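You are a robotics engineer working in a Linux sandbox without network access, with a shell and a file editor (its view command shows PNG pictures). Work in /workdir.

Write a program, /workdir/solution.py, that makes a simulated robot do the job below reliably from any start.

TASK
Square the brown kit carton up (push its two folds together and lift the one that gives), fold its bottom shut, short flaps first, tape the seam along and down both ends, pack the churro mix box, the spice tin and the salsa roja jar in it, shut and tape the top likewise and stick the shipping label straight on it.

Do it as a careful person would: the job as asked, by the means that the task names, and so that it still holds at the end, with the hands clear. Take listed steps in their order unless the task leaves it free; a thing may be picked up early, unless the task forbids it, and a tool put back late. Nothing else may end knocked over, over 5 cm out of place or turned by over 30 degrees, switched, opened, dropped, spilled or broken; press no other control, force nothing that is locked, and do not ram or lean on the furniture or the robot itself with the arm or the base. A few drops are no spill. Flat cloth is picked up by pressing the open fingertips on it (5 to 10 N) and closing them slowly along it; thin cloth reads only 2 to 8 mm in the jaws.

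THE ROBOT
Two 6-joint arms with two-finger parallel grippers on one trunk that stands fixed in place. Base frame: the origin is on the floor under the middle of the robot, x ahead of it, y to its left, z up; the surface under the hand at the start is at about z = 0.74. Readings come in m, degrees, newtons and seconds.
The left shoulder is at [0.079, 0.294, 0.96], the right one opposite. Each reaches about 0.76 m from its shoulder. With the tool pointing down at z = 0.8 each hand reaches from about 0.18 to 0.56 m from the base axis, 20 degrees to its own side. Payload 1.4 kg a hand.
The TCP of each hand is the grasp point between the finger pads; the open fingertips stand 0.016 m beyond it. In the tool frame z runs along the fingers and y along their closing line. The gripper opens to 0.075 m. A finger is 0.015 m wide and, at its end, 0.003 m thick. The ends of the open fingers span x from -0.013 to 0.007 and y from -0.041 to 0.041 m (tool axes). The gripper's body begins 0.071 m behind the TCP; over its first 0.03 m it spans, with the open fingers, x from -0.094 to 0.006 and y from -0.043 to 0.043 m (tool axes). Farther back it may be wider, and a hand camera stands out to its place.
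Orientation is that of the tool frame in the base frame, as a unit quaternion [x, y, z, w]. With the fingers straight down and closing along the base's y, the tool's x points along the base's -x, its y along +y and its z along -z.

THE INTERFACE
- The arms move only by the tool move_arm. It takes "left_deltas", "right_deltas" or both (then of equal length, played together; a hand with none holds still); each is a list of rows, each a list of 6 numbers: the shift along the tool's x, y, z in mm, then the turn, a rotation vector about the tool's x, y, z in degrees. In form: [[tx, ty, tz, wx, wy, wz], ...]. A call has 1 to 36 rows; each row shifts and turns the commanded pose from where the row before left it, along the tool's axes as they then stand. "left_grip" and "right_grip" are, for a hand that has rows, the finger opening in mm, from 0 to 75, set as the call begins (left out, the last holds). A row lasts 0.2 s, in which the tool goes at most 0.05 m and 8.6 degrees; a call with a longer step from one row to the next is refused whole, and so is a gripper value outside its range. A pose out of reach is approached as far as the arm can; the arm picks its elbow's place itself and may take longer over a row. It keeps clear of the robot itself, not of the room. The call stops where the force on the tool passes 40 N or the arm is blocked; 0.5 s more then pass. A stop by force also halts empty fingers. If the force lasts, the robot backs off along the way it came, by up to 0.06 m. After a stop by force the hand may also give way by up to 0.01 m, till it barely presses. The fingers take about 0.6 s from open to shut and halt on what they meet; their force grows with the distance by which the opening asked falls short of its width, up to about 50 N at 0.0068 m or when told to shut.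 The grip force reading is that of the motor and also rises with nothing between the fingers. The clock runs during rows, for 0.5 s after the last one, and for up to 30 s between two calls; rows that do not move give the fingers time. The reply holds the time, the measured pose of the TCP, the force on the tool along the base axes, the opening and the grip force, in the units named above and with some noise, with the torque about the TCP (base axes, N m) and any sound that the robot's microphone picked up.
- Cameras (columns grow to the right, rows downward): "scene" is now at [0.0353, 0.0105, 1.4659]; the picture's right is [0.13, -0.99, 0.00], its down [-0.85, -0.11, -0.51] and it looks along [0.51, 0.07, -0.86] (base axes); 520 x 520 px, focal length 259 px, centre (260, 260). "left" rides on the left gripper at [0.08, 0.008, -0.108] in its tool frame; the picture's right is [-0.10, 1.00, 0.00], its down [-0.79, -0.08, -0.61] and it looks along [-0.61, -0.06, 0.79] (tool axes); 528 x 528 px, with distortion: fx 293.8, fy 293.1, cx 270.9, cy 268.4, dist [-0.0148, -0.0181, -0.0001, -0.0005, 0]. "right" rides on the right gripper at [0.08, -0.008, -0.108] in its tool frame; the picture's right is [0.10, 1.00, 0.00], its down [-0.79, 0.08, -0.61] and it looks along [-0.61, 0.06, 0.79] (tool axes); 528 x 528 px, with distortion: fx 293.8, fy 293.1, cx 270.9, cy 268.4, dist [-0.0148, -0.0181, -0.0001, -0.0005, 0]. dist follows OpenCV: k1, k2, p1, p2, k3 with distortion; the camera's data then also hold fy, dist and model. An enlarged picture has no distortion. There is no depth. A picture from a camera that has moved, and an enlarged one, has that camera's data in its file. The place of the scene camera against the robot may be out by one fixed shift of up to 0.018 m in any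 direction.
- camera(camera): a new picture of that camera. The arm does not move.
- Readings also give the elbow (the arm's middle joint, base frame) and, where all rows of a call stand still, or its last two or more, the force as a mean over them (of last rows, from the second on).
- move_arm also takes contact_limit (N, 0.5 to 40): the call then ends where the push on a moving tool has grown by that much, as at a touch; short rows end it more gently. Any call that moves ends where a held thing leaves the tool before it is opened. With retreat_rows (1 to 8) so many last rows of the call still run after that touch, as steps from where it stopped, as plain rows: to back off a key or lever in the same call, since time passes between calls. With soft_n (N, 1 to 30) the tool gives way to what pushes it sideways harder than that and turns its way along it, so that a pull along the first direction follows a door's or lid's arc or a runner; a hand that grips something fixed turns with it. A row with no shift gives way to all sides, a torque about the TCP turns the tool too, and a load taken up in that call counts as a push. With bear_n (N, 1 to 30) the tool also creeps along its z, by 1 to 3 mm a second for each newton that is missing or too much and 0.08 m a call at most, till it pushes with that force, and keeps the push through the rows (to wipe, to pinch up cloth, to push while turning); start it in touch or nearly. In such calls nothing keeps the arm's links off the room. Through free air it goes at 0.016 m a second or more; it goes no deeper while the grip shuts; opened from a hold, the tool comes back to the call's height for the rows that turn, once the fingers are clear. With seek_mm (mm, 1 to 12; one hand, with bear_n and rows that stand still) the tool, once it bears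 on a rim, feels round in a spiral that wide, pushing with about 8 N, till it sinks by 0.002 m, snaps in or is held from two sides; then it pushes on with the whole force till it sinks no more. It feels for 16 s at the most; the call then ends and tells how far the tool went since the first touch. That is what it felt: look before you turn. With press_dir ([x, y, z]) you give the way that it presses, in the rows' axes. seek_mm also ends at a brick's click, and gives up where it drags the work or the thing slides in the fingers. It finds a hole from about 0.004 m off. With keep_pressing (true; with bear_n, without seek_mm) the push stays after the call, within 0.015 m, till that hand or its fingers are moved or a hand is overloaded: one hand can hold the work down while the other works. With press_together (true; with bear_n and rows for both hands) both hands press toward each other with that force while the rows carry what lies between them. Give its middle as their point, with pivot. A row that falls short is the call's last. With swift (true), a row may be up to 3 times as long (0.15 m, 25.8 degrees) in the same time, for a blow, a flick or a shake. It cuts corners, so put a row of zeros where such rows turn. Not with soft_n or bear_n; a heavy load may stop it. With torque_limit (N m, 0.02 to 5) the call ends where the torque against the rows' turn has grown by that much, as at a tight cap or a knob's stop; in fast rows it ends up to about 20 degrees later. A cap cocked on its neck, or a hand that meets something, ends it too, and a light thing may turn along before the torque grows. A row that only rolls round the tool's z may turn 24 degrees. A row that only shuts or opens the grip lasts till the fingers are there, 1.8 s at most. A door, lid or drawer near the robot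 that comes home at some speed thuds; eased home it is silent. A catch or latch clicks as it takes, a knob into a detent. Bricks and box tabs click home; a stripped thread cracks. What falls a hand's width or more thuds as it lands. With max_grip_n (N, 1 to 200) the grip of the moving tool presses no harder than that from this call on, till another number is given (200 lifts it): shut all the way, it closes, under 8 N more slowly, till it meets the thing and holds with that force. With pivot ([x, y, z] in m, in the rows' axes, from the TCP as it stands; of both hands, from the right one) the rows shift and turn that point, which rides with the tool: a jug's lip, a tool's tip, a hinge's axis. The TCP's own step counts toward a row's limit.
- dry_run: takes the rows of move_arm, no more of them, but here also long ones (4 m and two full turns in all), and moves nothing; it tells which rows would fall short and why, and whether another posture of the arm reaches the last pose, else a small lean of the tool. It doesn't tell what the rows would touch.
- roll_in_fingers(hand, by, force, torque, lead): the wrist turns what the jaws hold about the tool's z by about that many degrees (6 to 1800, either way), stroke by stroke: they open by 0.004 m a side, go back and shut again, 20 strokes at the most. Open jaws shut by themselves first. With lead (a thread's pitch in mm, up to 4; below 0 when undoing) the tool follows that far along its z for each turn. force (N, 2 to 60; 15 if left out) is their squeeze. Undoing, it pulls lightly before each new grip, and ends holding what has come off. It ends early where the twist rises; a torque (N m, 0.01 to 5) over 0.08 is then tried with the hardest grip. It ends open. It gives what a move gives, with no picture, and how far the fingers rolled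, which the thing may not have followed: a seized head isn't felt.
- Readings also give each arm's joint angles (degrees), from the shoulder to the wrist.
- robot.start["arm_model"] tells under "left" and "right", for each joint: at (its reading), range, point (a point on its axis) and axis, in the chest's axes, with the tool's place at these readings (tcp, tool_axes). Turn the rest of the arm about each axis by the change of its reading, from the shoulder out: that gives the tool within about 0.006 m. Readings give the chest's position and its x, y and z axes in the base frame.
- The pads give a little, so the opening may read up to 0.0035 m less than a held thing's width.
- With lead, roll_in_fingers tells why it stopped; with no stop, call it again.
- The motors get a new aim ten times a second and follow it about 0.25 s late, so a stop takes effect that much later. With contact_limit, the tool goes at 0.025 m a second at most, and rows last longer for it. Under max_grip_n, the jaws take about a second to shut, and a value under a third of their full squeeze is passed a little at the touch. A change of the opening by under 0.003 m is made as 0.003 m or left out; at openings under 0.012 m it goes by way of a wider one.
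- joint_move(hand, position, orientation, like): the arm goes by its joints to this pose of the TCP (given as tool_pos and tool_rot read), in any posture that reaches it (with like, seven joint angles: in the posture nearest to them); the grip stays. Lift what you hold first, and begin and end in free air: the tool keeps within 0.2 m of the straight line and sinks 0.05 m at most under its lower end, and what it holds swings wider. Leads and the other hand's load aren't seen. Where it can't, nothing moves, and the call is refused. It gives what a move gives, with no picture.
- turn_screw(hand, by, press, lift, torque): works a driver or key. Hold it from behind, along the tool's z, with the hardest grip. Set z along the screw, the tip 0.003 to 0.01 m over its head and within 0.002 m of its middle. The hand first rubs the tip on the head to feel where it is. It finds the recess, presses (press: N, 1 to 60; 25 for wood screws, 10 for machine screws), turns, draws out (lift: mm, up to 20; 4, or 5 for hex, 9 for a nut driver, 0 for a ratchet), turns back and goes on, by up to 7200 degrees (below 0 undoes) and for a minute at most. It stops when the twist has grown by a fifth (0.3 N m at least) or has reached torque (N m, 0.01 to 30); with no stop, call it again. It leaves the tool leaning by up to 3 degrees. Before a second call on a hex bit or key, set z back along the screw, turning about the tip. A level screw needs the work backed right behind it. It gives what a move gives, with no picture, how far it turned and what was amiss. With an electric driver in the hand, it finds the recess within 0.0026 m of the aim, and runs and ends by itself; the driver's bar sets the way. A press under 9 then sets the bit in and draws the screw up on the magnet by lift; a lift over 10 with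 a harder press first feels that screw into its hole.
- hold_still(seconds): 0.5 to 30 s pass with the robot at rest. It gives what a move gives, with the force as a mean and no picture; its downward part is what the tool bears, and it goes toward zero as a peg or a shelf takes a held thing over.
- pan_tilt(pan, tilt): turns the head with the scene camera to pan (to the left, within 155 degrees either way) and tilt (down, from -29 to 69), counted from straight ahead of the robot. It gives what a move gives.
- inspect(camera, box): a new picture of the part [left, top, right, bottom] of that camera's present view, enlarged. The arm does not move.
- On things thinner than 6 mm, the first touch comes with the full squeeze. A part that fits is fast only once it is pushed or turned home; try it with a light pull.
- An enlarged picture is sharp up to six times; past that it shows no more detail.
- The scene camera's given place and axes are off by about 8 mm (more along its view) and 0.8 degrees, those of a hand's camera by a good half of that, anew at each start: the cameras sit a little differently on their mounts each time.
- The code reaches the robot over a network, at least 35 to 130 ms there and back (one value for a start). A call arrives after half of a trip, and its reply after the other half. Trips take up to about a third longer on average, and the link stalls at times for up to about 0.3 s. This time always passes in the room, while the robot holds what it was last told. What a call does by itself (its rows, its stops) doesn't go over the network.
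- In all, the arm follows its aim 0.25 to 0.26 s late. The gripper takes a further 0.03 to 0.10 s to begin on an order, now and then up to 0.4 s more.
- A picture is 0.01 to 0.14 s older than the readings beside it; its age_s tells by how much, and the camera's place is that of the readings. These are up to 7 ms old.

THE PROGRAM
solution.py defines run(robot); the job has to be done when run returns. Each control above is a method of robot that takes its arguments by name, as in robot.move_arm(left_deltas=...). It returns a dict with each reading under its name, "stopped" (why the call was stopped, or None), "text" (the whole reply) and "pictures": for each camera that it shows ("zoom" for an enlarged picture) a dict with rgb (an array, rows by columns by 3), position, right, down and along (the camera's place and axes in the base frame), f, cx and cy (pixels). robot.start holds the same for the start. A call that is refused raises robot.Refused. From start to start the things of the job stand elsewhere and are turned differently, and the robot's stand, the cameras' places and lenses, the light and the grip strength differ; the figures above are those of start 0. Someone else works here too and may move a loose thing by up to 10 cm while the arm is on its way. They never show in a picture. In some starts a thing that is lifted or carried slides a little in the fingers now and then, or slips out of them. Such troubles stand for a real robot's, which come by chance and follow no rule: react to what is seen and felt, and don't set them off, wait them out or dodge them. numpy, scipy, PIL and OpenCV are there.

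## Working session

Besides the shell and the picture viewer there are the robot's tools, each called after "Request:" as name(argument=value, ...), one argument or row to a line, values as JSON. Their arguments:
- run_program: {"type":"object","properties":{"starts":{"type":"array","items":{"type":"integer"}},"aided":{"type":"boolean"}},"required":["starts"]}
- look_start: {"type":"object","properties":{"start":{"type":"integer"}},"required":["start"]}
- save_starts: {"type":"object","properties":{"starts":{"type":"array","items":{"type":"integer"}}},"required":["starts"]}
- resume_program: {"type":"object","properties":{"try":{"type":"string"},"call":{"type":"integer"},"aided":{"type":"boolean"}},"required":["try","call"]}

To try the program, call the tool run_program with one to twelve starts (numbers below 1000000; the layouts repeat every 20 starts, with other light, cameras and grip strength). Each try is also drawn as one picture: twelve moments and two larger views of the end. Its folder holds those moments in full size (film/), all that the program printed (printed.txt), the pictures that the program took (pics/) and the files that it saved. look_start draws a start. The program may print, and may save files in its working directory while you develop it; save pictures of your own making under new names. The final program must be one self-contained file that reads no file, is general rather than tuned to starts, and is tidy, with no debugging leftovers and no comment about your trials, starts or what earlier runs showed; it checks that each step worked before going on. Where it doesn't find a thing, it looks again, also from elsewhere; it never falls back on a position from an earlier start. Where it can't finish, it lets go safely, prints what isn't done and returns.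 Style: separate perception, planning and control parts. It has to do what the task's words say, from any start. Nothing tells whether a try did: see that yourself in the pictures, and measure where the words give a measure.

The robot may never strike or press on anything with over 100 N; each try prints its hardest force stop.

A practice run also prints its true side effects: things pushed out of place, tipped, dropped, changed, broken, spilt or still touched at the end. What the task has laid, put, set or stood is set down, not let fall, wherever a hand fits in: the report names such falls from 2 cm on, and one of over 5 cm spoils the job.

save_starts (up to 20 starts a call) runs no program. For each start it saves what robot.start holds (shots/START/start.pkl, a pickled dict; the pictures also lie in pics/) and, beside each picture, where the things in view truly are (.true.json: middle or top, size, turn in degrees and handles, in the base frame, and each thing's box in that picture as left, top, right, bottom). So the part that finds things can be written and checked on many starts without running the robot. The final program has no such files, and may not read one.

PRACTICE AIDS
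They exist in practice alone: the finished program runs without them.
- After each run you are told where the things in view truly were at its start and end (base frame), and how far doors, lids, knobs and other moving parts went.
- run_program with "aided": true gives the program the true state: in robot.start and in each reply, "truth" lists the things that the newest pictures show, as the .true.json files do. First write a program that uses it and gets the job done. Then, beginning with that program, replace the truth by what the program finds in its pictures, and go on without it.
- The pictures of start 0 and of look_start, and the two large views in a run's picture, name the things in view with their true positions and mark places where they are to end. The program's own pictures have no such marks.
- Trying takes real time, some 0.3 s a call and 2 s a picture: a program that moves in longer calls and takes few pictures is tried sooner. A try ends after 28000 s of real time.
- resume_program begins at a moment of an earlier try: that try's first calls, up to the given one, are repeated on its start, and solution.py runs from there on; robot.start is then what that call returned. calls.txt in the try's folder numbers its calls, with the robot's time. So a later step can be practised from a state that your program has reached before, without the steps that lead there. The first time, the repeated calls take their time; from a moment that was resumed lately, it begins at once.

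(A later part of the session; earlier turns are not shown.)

```bash
cd /workdir; cat src/60_rig.py
```

```text
# ======================================================================================
# Control: the robot, moved in true (calibrated) poses
# ======================================================================================

ROW_TIME, ROW_SHIFT, ROW_TURN, ROWS_A_CALL = .2, .048, 8.2, 36
SAGGING = .061  # an arm that ends its rows much farther than this below its command counts as blocked


class Stopped(Failure):
    """The robot ended a move early."""


class Load:
    """What a hand carries: its name, its pose in the tool frame, its weight and where that acts."""

    def __init__(self, name, T, weight=0., middle=(0, 0, 0)):
        self.name, self.T, self.weight, self.middle = name, T, weight, apply(T, middle)


class Rig:
    def __init__(self, robot, room):
        self.robot, self.room, self.calibration = robot, room, Calibration()
        self.reply, self.read_poses, self.readings, self.widths = {}, {}, {}, {}
        self.read(robot.start)
        self.commanded = dict(self.read_poses)
        self.aims = {hand: Aim(self.tool(hand)) for hand in HANDS}
        self.shares = dict.fromkeys(HANDS, 1.)  # of the aims' forces
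        self.openings = dict(self.widths)
        self.loads = {hand: None for hand in HANDS}
        self.routes = {hand: [] for hand in HANDS}
        self.scene = robot.start["pictures"]["scene"]

    def read(self, reply):
        self.reply = reply
        for hand in HANDS:
            self.read_poses[hand] = pose(reply[hand + "_tool_pos"], Rotation.from_quat(reply[hand + "_tool_rot"]).as_matrix())
            self.readings[hand] = np.delete(reply[hand + "_joint angles"], 2)
            exact = inverse(hand, self.read_poses[hand])[0]
            if np.abs(exact - self.readings[hand]).max() < .5:
                self.readings[hand] = exact
            self.widths[hand] = reply[hand + "_gripper_width"]

    def angles(self, hand):
        return self.readings[hand] + self.calibration.offsets[hand]

    def tool(self, hand):
        return forward(hand, self.angles(hand))

    def balls(self, hand, width=None):
        load = self.loads[hand]
        carried = thing_balls(load.name, load.T) if load else NO_BALLS
        return np.vstack([hand_balls(self.widths[hand] if width is None else width), carried])

    def body(self, hand):
        return arm_balls(hand, self.angles(hand), self.balls(hand))

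    def recalibrate(self, calibration):
        self.calibration = calibration
        self.aims = {hand: Aim(self.tool(hand)) for hand in HANDS}

    def command_for(self, hand, q, aim=None, share=1.):
        """The pose to command so that the arm comes to rest at the true angles q, with a share of the aim's force."""
        ahead = q - self.calibration.offsets[hand]
        if self.loads[hand]:
            ahead = ahead + give(hand, q, self.loads[hand].middle, self.loads[hand].weight * Z)
        if aim is not None and aim.force.any():
            ahead = ahead + share * straining(hand, q, aim.at, aim.force)[0]
        return forward(hand, np.clip(ahead, LIMITS[:, 0] + .5, LIMITS[:, 1] - .5))

    def rows(self, hand, poses):
        steps = [inv(a) @ b for a, b in zip([self.commanded[hand], *poses], poses)]
        return [np.r_[1000 * step[:3, 3], rotation_vector(step[:3, :3])].tolist() for step in steps]

    def send(self, commands, openings=None, tries=2, **options):
        """Plays equally long lists of commanded poses, one per row; it goes on where an arm has only stuck for a moment."""
        for first in range(0, max(len(poses) for poses in commands.values()), ROWS_A_CALL):
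            call = dict(options)
            for hand, poses in commands.items():
                poses = poses[first:first + ROWS_A_CALL]
                call[hand + "_deltas"], self.commanded[hand] = self.rows(hand, poses), poses[-1]
                if first == 0 and hand in (openings or {}):
                    self.openings[hand] = openings[hand]
                    call[hand + "_grip"] = 1000 * float(openings[hand])
            self.read(self.robot.move_arm(**call))
            stop = self.reply["stopped"]
            if stop:
                held, self.commanded = self.commanded, dict(self.read_poses)
                blocked = re.search(r"row (\d+) \((\w+) hand.*blocked", stop)
                if blocked and tries and blocked[2] in commands:
                    hand, rest = blocked[2], {hand: poses[first + int(blocked[1]) - 1:] for hand, poses in commands.items()}
                    if gap(self.commanded[hand], rest[hand][0])[0] < .06:
                        rest.setdefault(OTHER[hand], [held[OTHER[hand]]] * len(rest[hand]))
                        return self.send(self.paced(rest), None, tries - 1, **options)
                self.halt()

    def halt(self):
        self.commanded, self.aims = dict(self.read_poses), {hand: Aim(self.tool(hand)) for hand in HANDS}
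        raise Stopped(self.reply["stopped"])

    def sags(self, hand, T):
        return self.loads[hand] and gap(self.command_for(hand, inverse(hand, T)[0]), T)[0] > SAGGING

    def drive(self, commands, openings=None, **options):
        """Plays the commands as rows, but goes by the joints where an arm comes to hover with a load that makes it sag."""
        for hand, poses in list(commands.items()):
            if not self.aims[hand].force.any() and self.sags(hand, self.aims[hand].T):
                first = max([k + 1 for k, T in enumerate(poses[:-1]) if not self.sags(hand, T)], default=0)
                if first:
                    self.send({hand: poses[:first]}, **options)
                for T in commands.pop(hand)[first:]:
                    if not self.restate(hand, T):
                        self.send(self.paced({hand: [T]}))
        if commands:
            self.send(commands, openings, **options)

    def crowded(self, commands, openings):
        """Whether the robot would cut the rows short because a commanded arm meets the other one or the trunk."""
        bodies = [arm_balls(hand, inverse(hand, np.array(commands.get(hand, [self.commanded[hand]])))[0],
                            hand_balls(max(self.widths[hand], openings.get(hand, 0)))) for hand in HANDS]
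        if apart(*bodies).min() > .03 and all(clearance(*body, PLATFORM).min() > .008 for body in bodies):
            return False
        rows = {hand + "_deltas": self.rows(hand, poses[::-1 - len(poses) // 12][::-1]) for hand, poses in commands.items()}
        return "would meet" in self.robot.dry_run(**rows)["text"]

    def along(self, paths, share, speed, turning):
        """The commands, row by row, that take the hands through their aims with a share of the forces."""
        commands = {hand: [] for hand in paths}
        last, aims = dict(self.commanded), dict(self.aims)

        def command(hand, aim):
            return self.command_for(hand, reaching(hand, aim.T), aim, share)

        for k in range(max(len(path) for path in paths.values())):
            goals = {hand: path[min(k, len(path) - 1)] for hand, path in paths.items()}
            ends = {hand: command(hand, aim) for hand, aim in goals.items()}
            spans = np.array([gap(last[hand], ends[hand]) for hand in paths]).max(0)
            count = max(1, int(np.ceil((spans / [speed, turning]).max() / ROW_TIME - .1)))
            for hand in paths:
                drift = inv(command(hand, aims[hand])) @ last[hand]
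                for t in np.arange(1, count + 1) / count:
                    commands[hand].append(command(hand, aims[hand].toward(goals[hand], t)) @ between(drift, np.eye(4), t))
            last.update(ends)
            aims.update(goals)
        return commands

    def stroke(self, paths, speed=.12, turning=35, openings=None, wait=0., heedless=False, **options):
        """Takes the hands through their lists of aims or poses, in step and in straight lines; with less force where they crowd."""
        paths = {hand: [a if isinstance(a, Aim) else Aim(a) for a in path] for hand, path in paths.items()}
        pressing = {hand: [aim] for hand, aim in self.aims.items() if aim.force.any()}
        for share in (1, .88, .76, .64, .5):
            commands = self.along(paths if share == 1 else {**pressing, **paths}, share, speed, turning)
            if heedless or not self.crowded(commands, openings or {}):
                break
        else:
            raise Failure("the robot is in its own way")
        self.aims.update({hand: path[-1] for hand, path in paths.items()})
        self.shares.update(dict.fromkeys(commands, share))
        rest = round(wait / ROW_TIME)
        self.drive(self.paced({hand: poses + poses[-1:] * rest for hand, poses in commands.items()}), openings, **options)

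    def relax(self):
        """Ends all pressing, and reckons anew from where the hands then are."""
        self.stroke({hand: [self.tool(hand)] for hand in HANDS}, heedless=True)
        for hand in HANDS:
            if gap(self.tool(hand), self.aims[hand].T)[0] > .012:
                self.commanded[hand], self.aims[hand] = self.command_for(hand, self.angles(hand)), Aim(self.tool(hand))

    def paced(self, commands, factor=1):
        """Splits the rows that are too long."""
        result = {hand: [] for hand in commands}
        last = dict(self.commanded)
        for poses in zip(*commands.values()):
            spans = np.array([gap(last[hand], T) for hand, T in zip(commands, poses)]).max(0)
            count = int((spans / [ROW_SHIFT, ROW_TURN]).max() / factor) + 1
            for hand, T in zip(commands, poses):
                result[hand] += [between(last[hand], T, (k + 1) / count) for k in range(count)]
                last[hand] = T
        return result

    def grip(self, openings, wait=.4, **options):
        self.send({hand: [self.commanded[hand]] * max(1, round(wait / ROW_TIME)) for hand in openings}, openings, **options)

    def pause(self, seconds):
        while seconds > .4:
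            self.read(self.robot.hold_still(seconds=min(seconds, 30.)))
            seconds -= 30

    def travel(self, goals, openings=None):
        """Brings the hands to their poses through free air, together where they can."""
        changes = {hand: width for hand, width in (openings or {}).items() if abs(width - self.openings[hand]) > .001}
        if changes:
            self.grip(changes, .2, max_grip_n=200)
        solids = self.room.without()
        balls = {hand: self.balls(hand, changes.get(hand)) for hand in HANDS}
        targets = {hand: reaching(hand, T) for hand, T in goals.items()}
        for order in itertools.permutations(goals):
            at, routes = {hand: self.angles(hand) for hand in HANDS}, {}
            try:
                for hand in order:
                    other = arm_balls(OTHER[hand], at[OTHER[hand]], balls[OTHER[hand]])
                    routes[hand] = find_route(hand, at[hand], targets[hand], balls[hand], solids, other, self.routes[hand])
                    at[hand] = targets[hand]
                break
            except Failure:
                if order[-1] == next(iter(goals)):
                    raise
        self.routes.update(routes)
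        pace = 1 if any(self.loads[hand] for hand in goals) else 2
        rows = {hand: self.timed(hand, route, pace) for hand, route in routes.items()}
        if len(rows) == 2:
            first, second = order
            for delay in range(len(rows[first]) + 1):
                timing = {first: rows[first], second: rows[second][:1] * delay + rows[second]}
                count = max(len(q) for q in timing.values())
                timing = {hand: np.array(q + q[-1:] * (count - len(q))) for hand, q in timing.items()}
                if apart(*(arm_balls(hand, timing[hand], balls[hand]) for hand in HANDS)).min() > .03:
                    break
            rows = timing
        commands = {hand: [self.command_for(hand, q) for q in angles[1:]] for hand, angles in rows.items()}
        self.aims.update({hand: Aim(T) for hand, T in goals.items()})
        self.drive(self.paced(commands, pace), **({"swift": True} if pace > 1 else {}))
        for hand, T in goals.items():
            if (np.array(gap(self.tool(hand), T)) > np.array([.007, 2.5]) * (2 if self.loads[hand] else 1)).any():
                self.restate(hand, self.commanded[hand])
            if (np.array(gap(self.tool(hand), T)) > [.025, 10]).any():
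                raise Failure(f"the {hand} hand does not arrive")

    def restate(self, hand, T):
        """Gives the commanded pose outright, if the robot takes it; rows only add to it, and it is lost at every stop."""
        try:
            self.read(self.robot.joint_move(hand=hand, position=T[:3, 3].tolist(), like=list(self.reply[hand + "_joint angles"]),
                                            orientation=Rotation.from_matrix(T[:3, :3]).as_quat().tolist()))
        except self.robot.Refused:
            return False
        self.commanded[hand] = T
        if self.reply["stopped"]:
            self.halt()
        return True

    @staticmethod
    def timed(hand, route, pace):
        """The joint angles at each row of a route, slower around its corners."""
        rows = [route[0]]
        for a, b in zip(route, route[1:]):
            tools = forward(hand, np.linspace(a, b, 9))
            span = max((np.array(gap(p, q)) / [ROW_SHIFT, ROW_TURN]).max() for p, q in zip(tools, tools[1:])) * 8.3
            steps = np.ones(int(span / pace) + 1 + (pace > 1))
            steps[[0, -1]] = 1 / pace
            rows += [a + (b - a) * t for t in np.cumsum(steps) / steps.sum()]
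        return rows

    def settle(self, *hands, within=.002):
        """Moves hands that stand in free air by what they still lack to their aims."""
        commands = {}
        for hand in hands:
            lack = self.aims[hand].T @ inv(self.tool(hand))
            distance, angle = gap(self.aims[hand].T, self.tool(hand))
            if distance > within or angle > 1.5:
                commands[hand] = [lack @ self.commanded[hand]]
        if commands:
            self.send(self.paced(commands))

    def holds(self, hand):
        """Whether the jaws are still as far apart as their load keeps them."""
        load = self.loads[hand]
        return load is not None and (load.name == LABEL or abs(self.widths[hand] - gripped_width(load.name, load.T[1, :3])) < .007)

    def idle(self, hand):
        return self.loads[hand] is None and not self.aims[hand].force.any()

    def lag(self, hand):
        """From where the aimed point of the tool is to where it should be."""
        aim = self.aims[hand]
        return apply(aim.T, aim.at) - apply(self.tool(hand), aim.at)

    def exerted(self, hand):
        """The force that the aimed point of the tool exerts, judged by the yielding of the joints."""
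        aim, q = self.aims[hand], self.angles(hand)
        share = self.shares[hand] * straining(hand, q, aim.at, aim.force)[1]
        return share * aim.force + np.linalg.solve(compliance(hand, q, aim.at), self.lag(hand))

    def lift_off(self, hand, height=.04):
        """Ends a downward press where the hand has come to be, so that it drags nothing along."""
        here = shifted(self.aims[hand].T, -self.lag(hand) * [1, 1, 0])
        self.stroke({hand: [here, raised(hand, here, height)]}, speed=.15)

    def heard(self, sound):
        return any(sound in line.partition("heard:")[2] for line in self.reply["text"].splitlines())

    def force_for(self, hand, shift):
        """The force that takes the aimed point of the tool most of this way against a steady resistance."""
        return np.linalg.solve(compliance(hand, self.angles(hand), self.aims[hand].at) + .001 * np.eye(3), shift)

    def face_table(self):
        """Turns the head, where the scene camera rides on it, to the middle of the table."""
        if "head pan, tilt" in self.robot.start:
            self.read(self.robot.pan_tilt(pan=-15, tilt=57))
            self.scene = self.robot.camera(camera="scene")["pictures"]["scene"]

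    def view(self, camera, around=None, bare=()):
        """A new view; the scene camera's is enlarged to the given points. What a bare hand holds is not masked."""
        if around is None:
            picture = self.robot.camera(camera=camera)["pictures"][camera]
        else:
            whole = View("scene", self.scene, picture_pose(self.scene) @ self.calibration.errors["scene"])
            uv, size = whole.project(around), np.array(whole.rgb.shape[1::-1])
            low, high = np.clip(uv.min(0), 0, size - 60), np.clip(uv.max(0), 60, size)
            picture = self.robot.inspect(camera="scene", box=[int(c) for c in (*low, *high)])["pictures"]["zoom"]
        view = View(camera, picture, picture_pose(picture))
        view.readings = dict(self.readings)
        view.mount = view.T if camera == "scene" else inv(self.read_poses[camera]) @ view.T
        view.T = self.calibration.camera_pose(view)
        for hand in HANDS:
            view.hide(*(arm_balls(hand, self.angles(hand), hand_balls(self.widths[hand])) if hand in bare else self.body(hand)))
        if camera == "scene" and np.linalg.norm(view.T[:2, 3]) > .2:
            view.hide(np.linspace([0, 0, .6], [0, 0, 1.45], 30), np.full(30, .035))
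            view.hide(np.array([[.03, y, 1.47] for y in (-.05, 0, .05)]), np.full(3, .06))
        return view
```

```bash
cd /workdir; cat src/70_bench.py src/75_roller.py
```

```text
# ======================================================================================
# Control: keeping track of the things on the table, and carrying them
# ======================================================================================

SURE, LIKELY = .4, .3  # the least fits at which a thing counts as seen
NEAR, FAR = (.02, .02, 8), (.12, .12, 30)


class NoWay(Failure):
    """No plan was found, so nothing has moved."""


def planned(plan, score, what):
    if score <= -9:
        raise NoWay(f"there is no way to {what}")
    return plan


class Bench:
    def __init__(self, robot):
        self.room = Room()
        self.rig = Rig(robot, self.room)
        self.table = None
        self.carton = None
        self.poses, self.homes = {}, {}
        self.packed = {}  # poses in the carton
        self.fallen = {}  # the poses at which things have slipped out of the fingers

    def rest(self, *hands):
        goals = {hand: rest_pose(hand) for hand in hands if gap(self.rig.tool(hand), rest_pose(hand))[0] > .04}
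        if goals:
            self.rig.travel(goals)

    def idle_hands(self):
        return [hand for hand in HANDS if self.rig.idle(hand)]

    def overview(self):
        return [self.rig.view("scene", CORNERS * [.3, .24, .04] + [.5, y, TABLE + .04]) for y in (.25, -.17, -.6)]

    def survey(self):
        """Finds all things and calibrates the arms and cameras on them."""
        rig, room = self.rig, self.room
        room.solids["unknown"] = UNKNOWN
        rig.face_table()
        rig.travel({hand: rest_pose(hand) for hand in HANDS}, dict.fromkeys(HANDS, OPEN))
        views = self.overview()
        self.table, (carton, fit) = find_table(views), find_flat_carton(views)
        if fit < .15:
            raise Failure("the flat carton is not to be seen")
        carton = carton.place
        found = {name: find_thing(views, name, whereabouts(name, carton, self.table)) for name in SHAPES}
        looks = [look_poses(hand, apply(planar(*carton, TABLE), [.075 - .11 * SIDE[hand], 0, 0]), room.without(), 5)
                 for hand in HANDS]
        for poses in zip(*looks):
            rig.travel(dict(zip(HANDS, poses)))
            views += [rig.view(hand) for hand in HANDS]
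        calibration, carton, places, share = calibrate(views, carton, {n: p for n, (p, q) in found.items() if q > SURE})
        if share < .6:
            raise Failure("the cameras do not agree on the things' places")
        rig.recalibrate(calibration)
        self.table = find_table(views[:3])
        room.solids[LEAFLET] = leaflet_solids(find_leaflet(views[:3], carton)[0])
        self.note_carton(Carton(carton, corner=FLAT))
        self.poses = {}
        for name, place in places.items():
            self.confirm(name, views, resting(name, *place))
        for name in sorted(set(SHAPES) - set(self.poses)):
            self.find(name, whereabouts(name, carton, self.table), views)
        del room.solids["unknown"]

    def note(self, name, T):
        self.poses[name], self.room.solids[name] = T, thing_solids(name, T)
        if name == LABEL:
            self.room.solids["feeder"] = [solid(T, FEEDER_SIZE, FEEDER_MIDDLE)]

    def note_carton(self, carton):
        self.carton, self.room.solids["carton"] = carton, sheets(carton.faces())

    def look_from(self, hand, target):
        rig = self.rig
        rig.travel({hand: look_poses(hand, target, self.room.without(), 1, rig.body(OTHER[hand]))[0]}, {hand: OPEN})
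        return rig.view(hand)

    def sight_carton(self, *guesses, hand=None):
        """The best fit of the carton in a new view, near the guesses or else far around them; the first is favoured."""
        middle = self.carton.T[:3, 3]
        views = [self.look_from(hand, middle) if hand else self.rig.view("scene", middle + CORNERS * [.2, .25, .1])]
        fits = [fit_carton(views, guess, NEAR) for guess in guesses]
        if max(fit for _, fit in fits) < .5:
            fits += [fit_carton(views, guess, FAR) for guess in guesses]
        carton, fit = fits[np.argmax([fit + .04 * (k % len(guesses) == 0) for k, (_, fit) in enumerate(fits)])]
        skews = (-7, 7) if fit < .5 and carton.loose and carton.corner > 70 else ()
        return max([(carton, fit)] + [fit_carton(views, carton.but(corner=carton.corner + skew), NEAR) for skew in skews],
                   key=lambda found: found[1])

    def see_carton(self, *other_guesses):
        """Measures the carton; if need be with the idle hands out of the way, and then with their cameras."""
        found = self.sight_carton(self.carton, *other_guesses)
        for hand in [None] * bool(self.idle_hands()) + self.idle_hands()[::-1]:
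            if found[1] < SURE:
                self.rest(*set(self.idle_hands()) - {hand})
                found = max(found, self.sight_carton(self.carton, *other_guesses, hand=hand), key=lambda found: found[1])
        if found[1] > LIKELY:
            self.note_carton(found[0])
        return found[1] > LIKELY

    def expect_carton(self):
        """Makes sure that the carton has stayed in its place while the hands came to it."""
        carton, fit = self.sight_carton(self.carton)
        if fit > SURE and carton.off(self.carton.place) > .016:
            self.note_carton(carton)
            raise Failure("the carton is not where it was")

    def confirm(self, name, views, T):
        """Whether the views show the thing about at this pose; if so, its true pose is noted."""
        lie = lie_of(name, T)
        place, fit = fit_thing(views, name, place_of(T), (.012, .012, 8), lie)
        if fit > SURE:
            self.note(name, resting(name, *place) @ lie)
        return fit > SURE

    def find(self, name, where=None, views=()):
        """Looks for a thing with the scene camera, then with the idle hands from above."""
        where = where or on_table(self.table)
        others = [apply(T, ROLL * (other == GUN)) for other, T in self.poses.items()
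                  if other != name and other in self.room.solids]

        def allowed(lie):
            def holds(x, y):
                inside = (np.abs(apply(inv(self.carton.ground), np.stack([x, y, 0 * x], -1))[..., :2]) < [END + .01, FLANK + .01]).all(-1)
                boxed = inside & (self.carton.stance != LYING and lie[2, 3] < .09)
                return np.all([where(x, y), ~boxed] + [np.hypot(x - p[0], y - p[1]) > .04 for p in others], 0)
            return holds

        if not views:
            self.rest(*self.idle_hands())
        views, lies = list(views) or self.overview(), [FLAT_LIE]
        hands = sorted(self.idle_hands(), reverse=name == GUN)
        lookouts = [(hand, (self.table[0] + depth, SIDE[hand] * y))
                    for hand in hands for depth, y in ((.15, .15), (.25, .05), (.15, .35 if hand == LEFT else .5))]
        if name in self.fallen:
            lies += fallen_lies(name) + [pose((self.carton.lid[2, 3] + BOARD - TABLE) * Z)] * int(self.carton.long.min() > 80)
            lookouts = [(hand, self.fallen[name][:2, 3]) for hand in hands[:1]] + lookouts
        for hand, target in [(None, None)] + lookouts:
            if hand:
                self.rest(*set(self.idle_hands()) - {hand})
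                views.append(self.look_from(hand, np.array([*target, TABLE])))
            place, fit, lie = max(((*find_thing(some, name, allowed(lie), lie), lie) for some in (views, views[-1:]) for lie in lies),
                                  key=lambda found: found[1] + .15 * (found[2] is FLAT_LIE))
            if fit > SURE:
                return self.note(name, resting(name, *place) @ lie)
        raise Failure(f"the {name} is not to be seen")

    def take(self, hand, name, grasp):
        """Picks a thing up; false, after a new look for it, if it is not where it was or is missed."""
        rig, believed = self.rig, self.poses[name]
        rig.travel({hand: backed(believed @ grasp, APPROACH)}, {hand: OPEN})
        if not self.confirm(name, [rig.view(hand)], believed):
            self.find(name)
            self.note(name, min(self.poses[name] @ symmetries(name), key=lambda T: gap(T, believed)[1]))
            if (np.array(gap(self.poses[name], believed)) > [.015, 16 if name == JAR else 10]).any():
                return False
            rig.travel({hand: backed(self.poses[name] @ grasp, APPROACH)}, {hand: OPEN})
        at = self.poses[name] @ grasp
        rig.stroke({hand: [backed(at, .045), at]}, wait=.2)
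        if gap(rig.tool(hand), at)[0] < .012:
            rig.grip({hand: 0}, max_grip_n=SQUEEZES[name])
            if abs(rig.widths[hand] - gripped_width(name, grasp[:3, 1])) < .006:
                del self.room.solids[name]
                self.homes.setdefault(name, self.poses[name])
                rig.loads[hand] = Load(name, inv(rig.tool(hand)) @ self.poses[name], WEIGHTS[name], ROLL * (name == GUN))
                rig.stroke({hand: [shifted(at, (.05 if name == GUN else .02) * Z)]})
                return True
        rig.grip({hand: OPEN}, max_grip_n=200)
        rig.stroke({hand: [backed(at, APPROACH)]})
        self.find(name)
        return False

    def put(self, hand, goal):
        """Sets what the hand holds down at the goal and backs away."""
        rig, load = self.rig, self.rig.loads[hand]
        at = goal @ inv(load.T)
        rig.travel({hand: shifted(at, (.04 if load.name == GUN else .02) * Z)})
        rig.stroke({hand: [shifted(at, -.002 * Z)]}, speed=.08)
        if not rig.holds(hand):
            raise Failure(f"the {load.name} has slipped out of the fingers")
        rig.loads[hand] = None
        rig.stroke({hand: [at]})
        rig.grip({hand: OPEN}, max_grip_n=200)
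        self.note(load.name, resting(load.name, *place_of(rig.tool(hand) @ load.T)))
        rig.stroke({hand: [backed(at, APPROACH)]}, speed=.2)
        if not self.confirm(load.name, [rig.view(hand)], self.poses[load.name]):
            self.find(load.name)

    def carry(self, name, choose, hands=HANDS):
        """Carries a thing to the best of the goals; choose() gives these and their costs."""
        for _ in range(3):
            hand, grasp, goal = plan_transfer(name, self.poses[name], *choose(), self.room.without(name), hands)
            self.rest(*set(self.idle_hands()) - {hand})
            if self.take(hand, name, grasp):
                return self.put(hand, goal)
        raise Failure(f"the {name} could not be picked up")

    def lay_flat(self, name):
        """Rolls a fallen thing back, a quarter turn at a time: it is let go where it tips the rest of the way."""
        def choose():
            quarters = quarters_rolled(self.poses[name])
            places = free_places(name, self.poses[name][:2, 3], self.table, self.room.without(name, "table"), Swept(cartons=[self.carton]))
            rolls = (-105, -112) if abs(quarters) == 2 else (28 * quarters, 38 * quarters)
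            goals = [places @ pose(rise * Z) @ tipped(name, roll) for rise in (0, .013) for roll in rolls]
            return np.concatenate(goals), np.concatenate([effort(places, self.poses[name]) + .15 * k for k in range(4)])

        for _ in range(4):
            if (np.array(gap(lie_of(name, self.poses[name]), FLAT_LIE)) < [.005, 5]).all():
                return
            self.carry(name, choose)
        raise Failure(f"the {name} does not lie as it should")

    def retrieve(self, name):
        """Sees to a thing that has slipped out of the fingers."""
        if name not in self.room.solids:
            T = inv(self.carton.ground) @ self.fallen[name]
            if name in GOODS and self.carton.stance == ON_BOTTOM and (np.abs(T[:2, 3]) < [END - .02, FLANK - .02]).all():
                self.packed[name] = resting_in(name, T)
                return
            self.find(name)
        self.lay_flat(name)

    def back_off(self):
        """Draws the hands back from whatever they touch, each the way that gains it most room."""
        rig, solids = self.rig, self.room.without()
        for hand in HANDS:
            if rig.loads[hand] and not rig.holds(hand):
                self.fallen[rig.loads[hand].name] = rig.tool(hand) @ rig.loads[hand].T
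                rig.loads[hand] = None
            if not rig.loads[hand] and rig.openings[hand] < rig.widths[hand] - .0015:
                rig.grip({hand: min(rig.widths[hand] + .015, OPEN)}, max_grip_n=200)
        with contextlib.suppress(Stopped):
            rig.relax()
        for hand in 4 * sorted(HANDS, key=lambda hand: bool(rig.loads[hand])):
            T = rig.tool(hand)
            ways = unit([Z, -T[:3, 2], Z - T[:3, 2], Z - T[:3, 2] + SIDE[hand] * Y - X, Z + SIDE[hand] * Y, Z + X])
            q, margin = inverse(hand, np.array([T] + [shifted(T, .04 * way) for way in ways]))
            body = arm_balls(hand, q, rig.balls(hand))
            rooms = np.minimum([clearance(*body, solids), apart(body, rig.body(OTHER[hand])) - .01], .04)
            gains = np.where(margin > 0, rooms.min(0) + rooms.sum(0), -1)
            if rooms[:, 0].min() < .025 and gains[1:].max() > -1:
                rig.stroke({hand: [shifted(T, .04 * ways[gains[1:].argmax()])]}, speed=.08, heedless=True)

    def let_go(self):
        """Frees the hands, sets down what they hold and takes them to their rests."""
        self.back_off()
        self.rest(*self.idle_hands())
        for hand in HANDS:
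            load = self.rig.loads[hand]
            if load and load.name != LABEL:
                self.put(hand, self.poses[load.name])
        self.rest(*HANDS)


# ======================================================================================
# Control: the tape gun's roller
# ======================================================================================

FEELING = 2.5  # a touch too light for tape to stick


class Roller:
    """Guides the roller along the tape's way.

    Sight and touch tell how far it is off its reckoned place: by one shift in the room and one that turns with the gun.
    """

    def __init__(self, rig, carton):
        self.rig, self.carton = rig, carton
        self.errors, self.doubt = np.zeros(6), np.diag([.007, .007, .007, .009, .006, .004]) ** 2
        self.aside, self.drag, self.left_lag = 0., 0., None
        self.follow()

    def gun(self):
        return self.rig.tool(RIGHT) @ self.rig.loads[RIGHT].T

    def error(self, gun):
        return self.errors[:3] + gun[:3, :3] @ self.errors[3:]

    def learn(self, direction, value, noise):
        """Takes in the error that was measured along a direction, and tells by how much that was a surprise."""
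        row = np.r_[direction, direction @ self.gun()[:3, :3]]
        gain, surprise = self.doubt @ row / (row @ self.doubt @ row + noise ** 2), value - row @ self.errors
        self.errors, self.doubt = self.errors + gain * surprise, self.doubt - np.outer(gain, row @ self.doubt)
        return surprise

    def follow(self):
        """While the left hand holds the carton, it feels how that sways or slides."""
        lag = None if self.rig.idle(LEFT) else self.rig.lag(LEFT) * [1, 1, 0]
        if lag is not None and self.left_lag is not None:
            self.carton = self.carton.but(place=self.carton.place + self.left_lag - lag)
        self.left_lag = lag

    def sight(self):
        """Measures the gun with the scene camera, unless its hub is hidden."""
        view = self.rig.view("scene", apply(self.gun(), HUB) + .06 * CORNERS, bare=[RIGHT])
        values, directions, fit = find_hub(view, self.gun())
        if fit > SURE:
            for direction, value in zip(directions, values):
                self.learn(direction, value, .005)

    def aim(self, along, elevation, off=0., force=0., drag=0.):
        gun, push = on_seam(self.carton, along, elevation, off)
        held = self.rig.loads[RIGHT].T
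        return Aim(shifted(gun, self.aside * gun[:3, 2] - self.error(gun)) @ inv(held),
                   force * push + drag * np.cross(push, gun[:3, 2]), apply(held, ROLLER))

    def come(self, along, elevation):
        self.rig.travel({RIGHT: self.aim(along, elevation, .035).T})
        self.sight()
        self.glide((along, elevation, .01))

    def glide(self, *steps):
        """Takes the roller through places (along, elevation, off) without pressing."""
        self.rig.stroke({RIGHT: [self.aim(*step) for step in steps]})
        self.follow()

    def bear(self, along, elevation, force=LAYING, rolling=False):
        """Presses at a place, or rolls to it; tells how much deeper than expected the roller went."""
        rig = self.rig
        rig.stroke({RIGHT: [self.aim(along, elevation, 0, force, rolling * self.drag)]}, speed=.1)
        self.follow()
        gun, push = on_seam(self.carton, along, elevation)
        error = (apply(gun, ROLLER) - apply(self.gun(), ROLLER)) @ push
        if rolling and error - self.error(gun) @ push < -.015:
            raise Failure("the roller has run off the carton")
        self.doubt[:3, :3] += .003 ** 2 * np.outer(push, push)
        self.drag = rolling * np.clip(rig.exerted(RIGHT) @ np.cross(push, gun[:3, 2]), -1.5, 2.5)
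        return -self.learn(push, error, .001)

    def feel(self, along, elevation):
        """Feels for the carton and stays just off it."""
        if np.linalg.norm(self.rig.lag(RIGHT)) > .009:
            self.rig.restate(RIGHT, self.rig.commanded[RIGHT])
        for _ in range(4):
            deeper = self.bear(along, elevation, FEELING)
            self.glide((along, elevation, .002))
            if deeper < .008:
                return
        raise Failure("the roller does not meet the carton")

    def land(self, along, elevation):
        """Comes down on the carton from close by, since a press from afar makes the roller swerve."""
        self.feel(along, elevation)
        self.bear(along, elevation)

    def roll(self, places, taped):
        """Rolls from the first place through the others. Where no tape is heard to run on bare card, it tries again to either side."""
        for start, end in zip(places, places[1:]):
            for swerve in (0, .013, -.026, None):
                self.bear(*end, LAYING + .5 * bool(swerve), rolling=True)
                if taped or self.rig.heard("rip"):
                    break
                if swerve is None:
                    raise Failure("the tape does not take")
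                self.glide((*end, .01))
                self.aside += swerve
                self.glide((*start, .01))
                self.land(*start)
```

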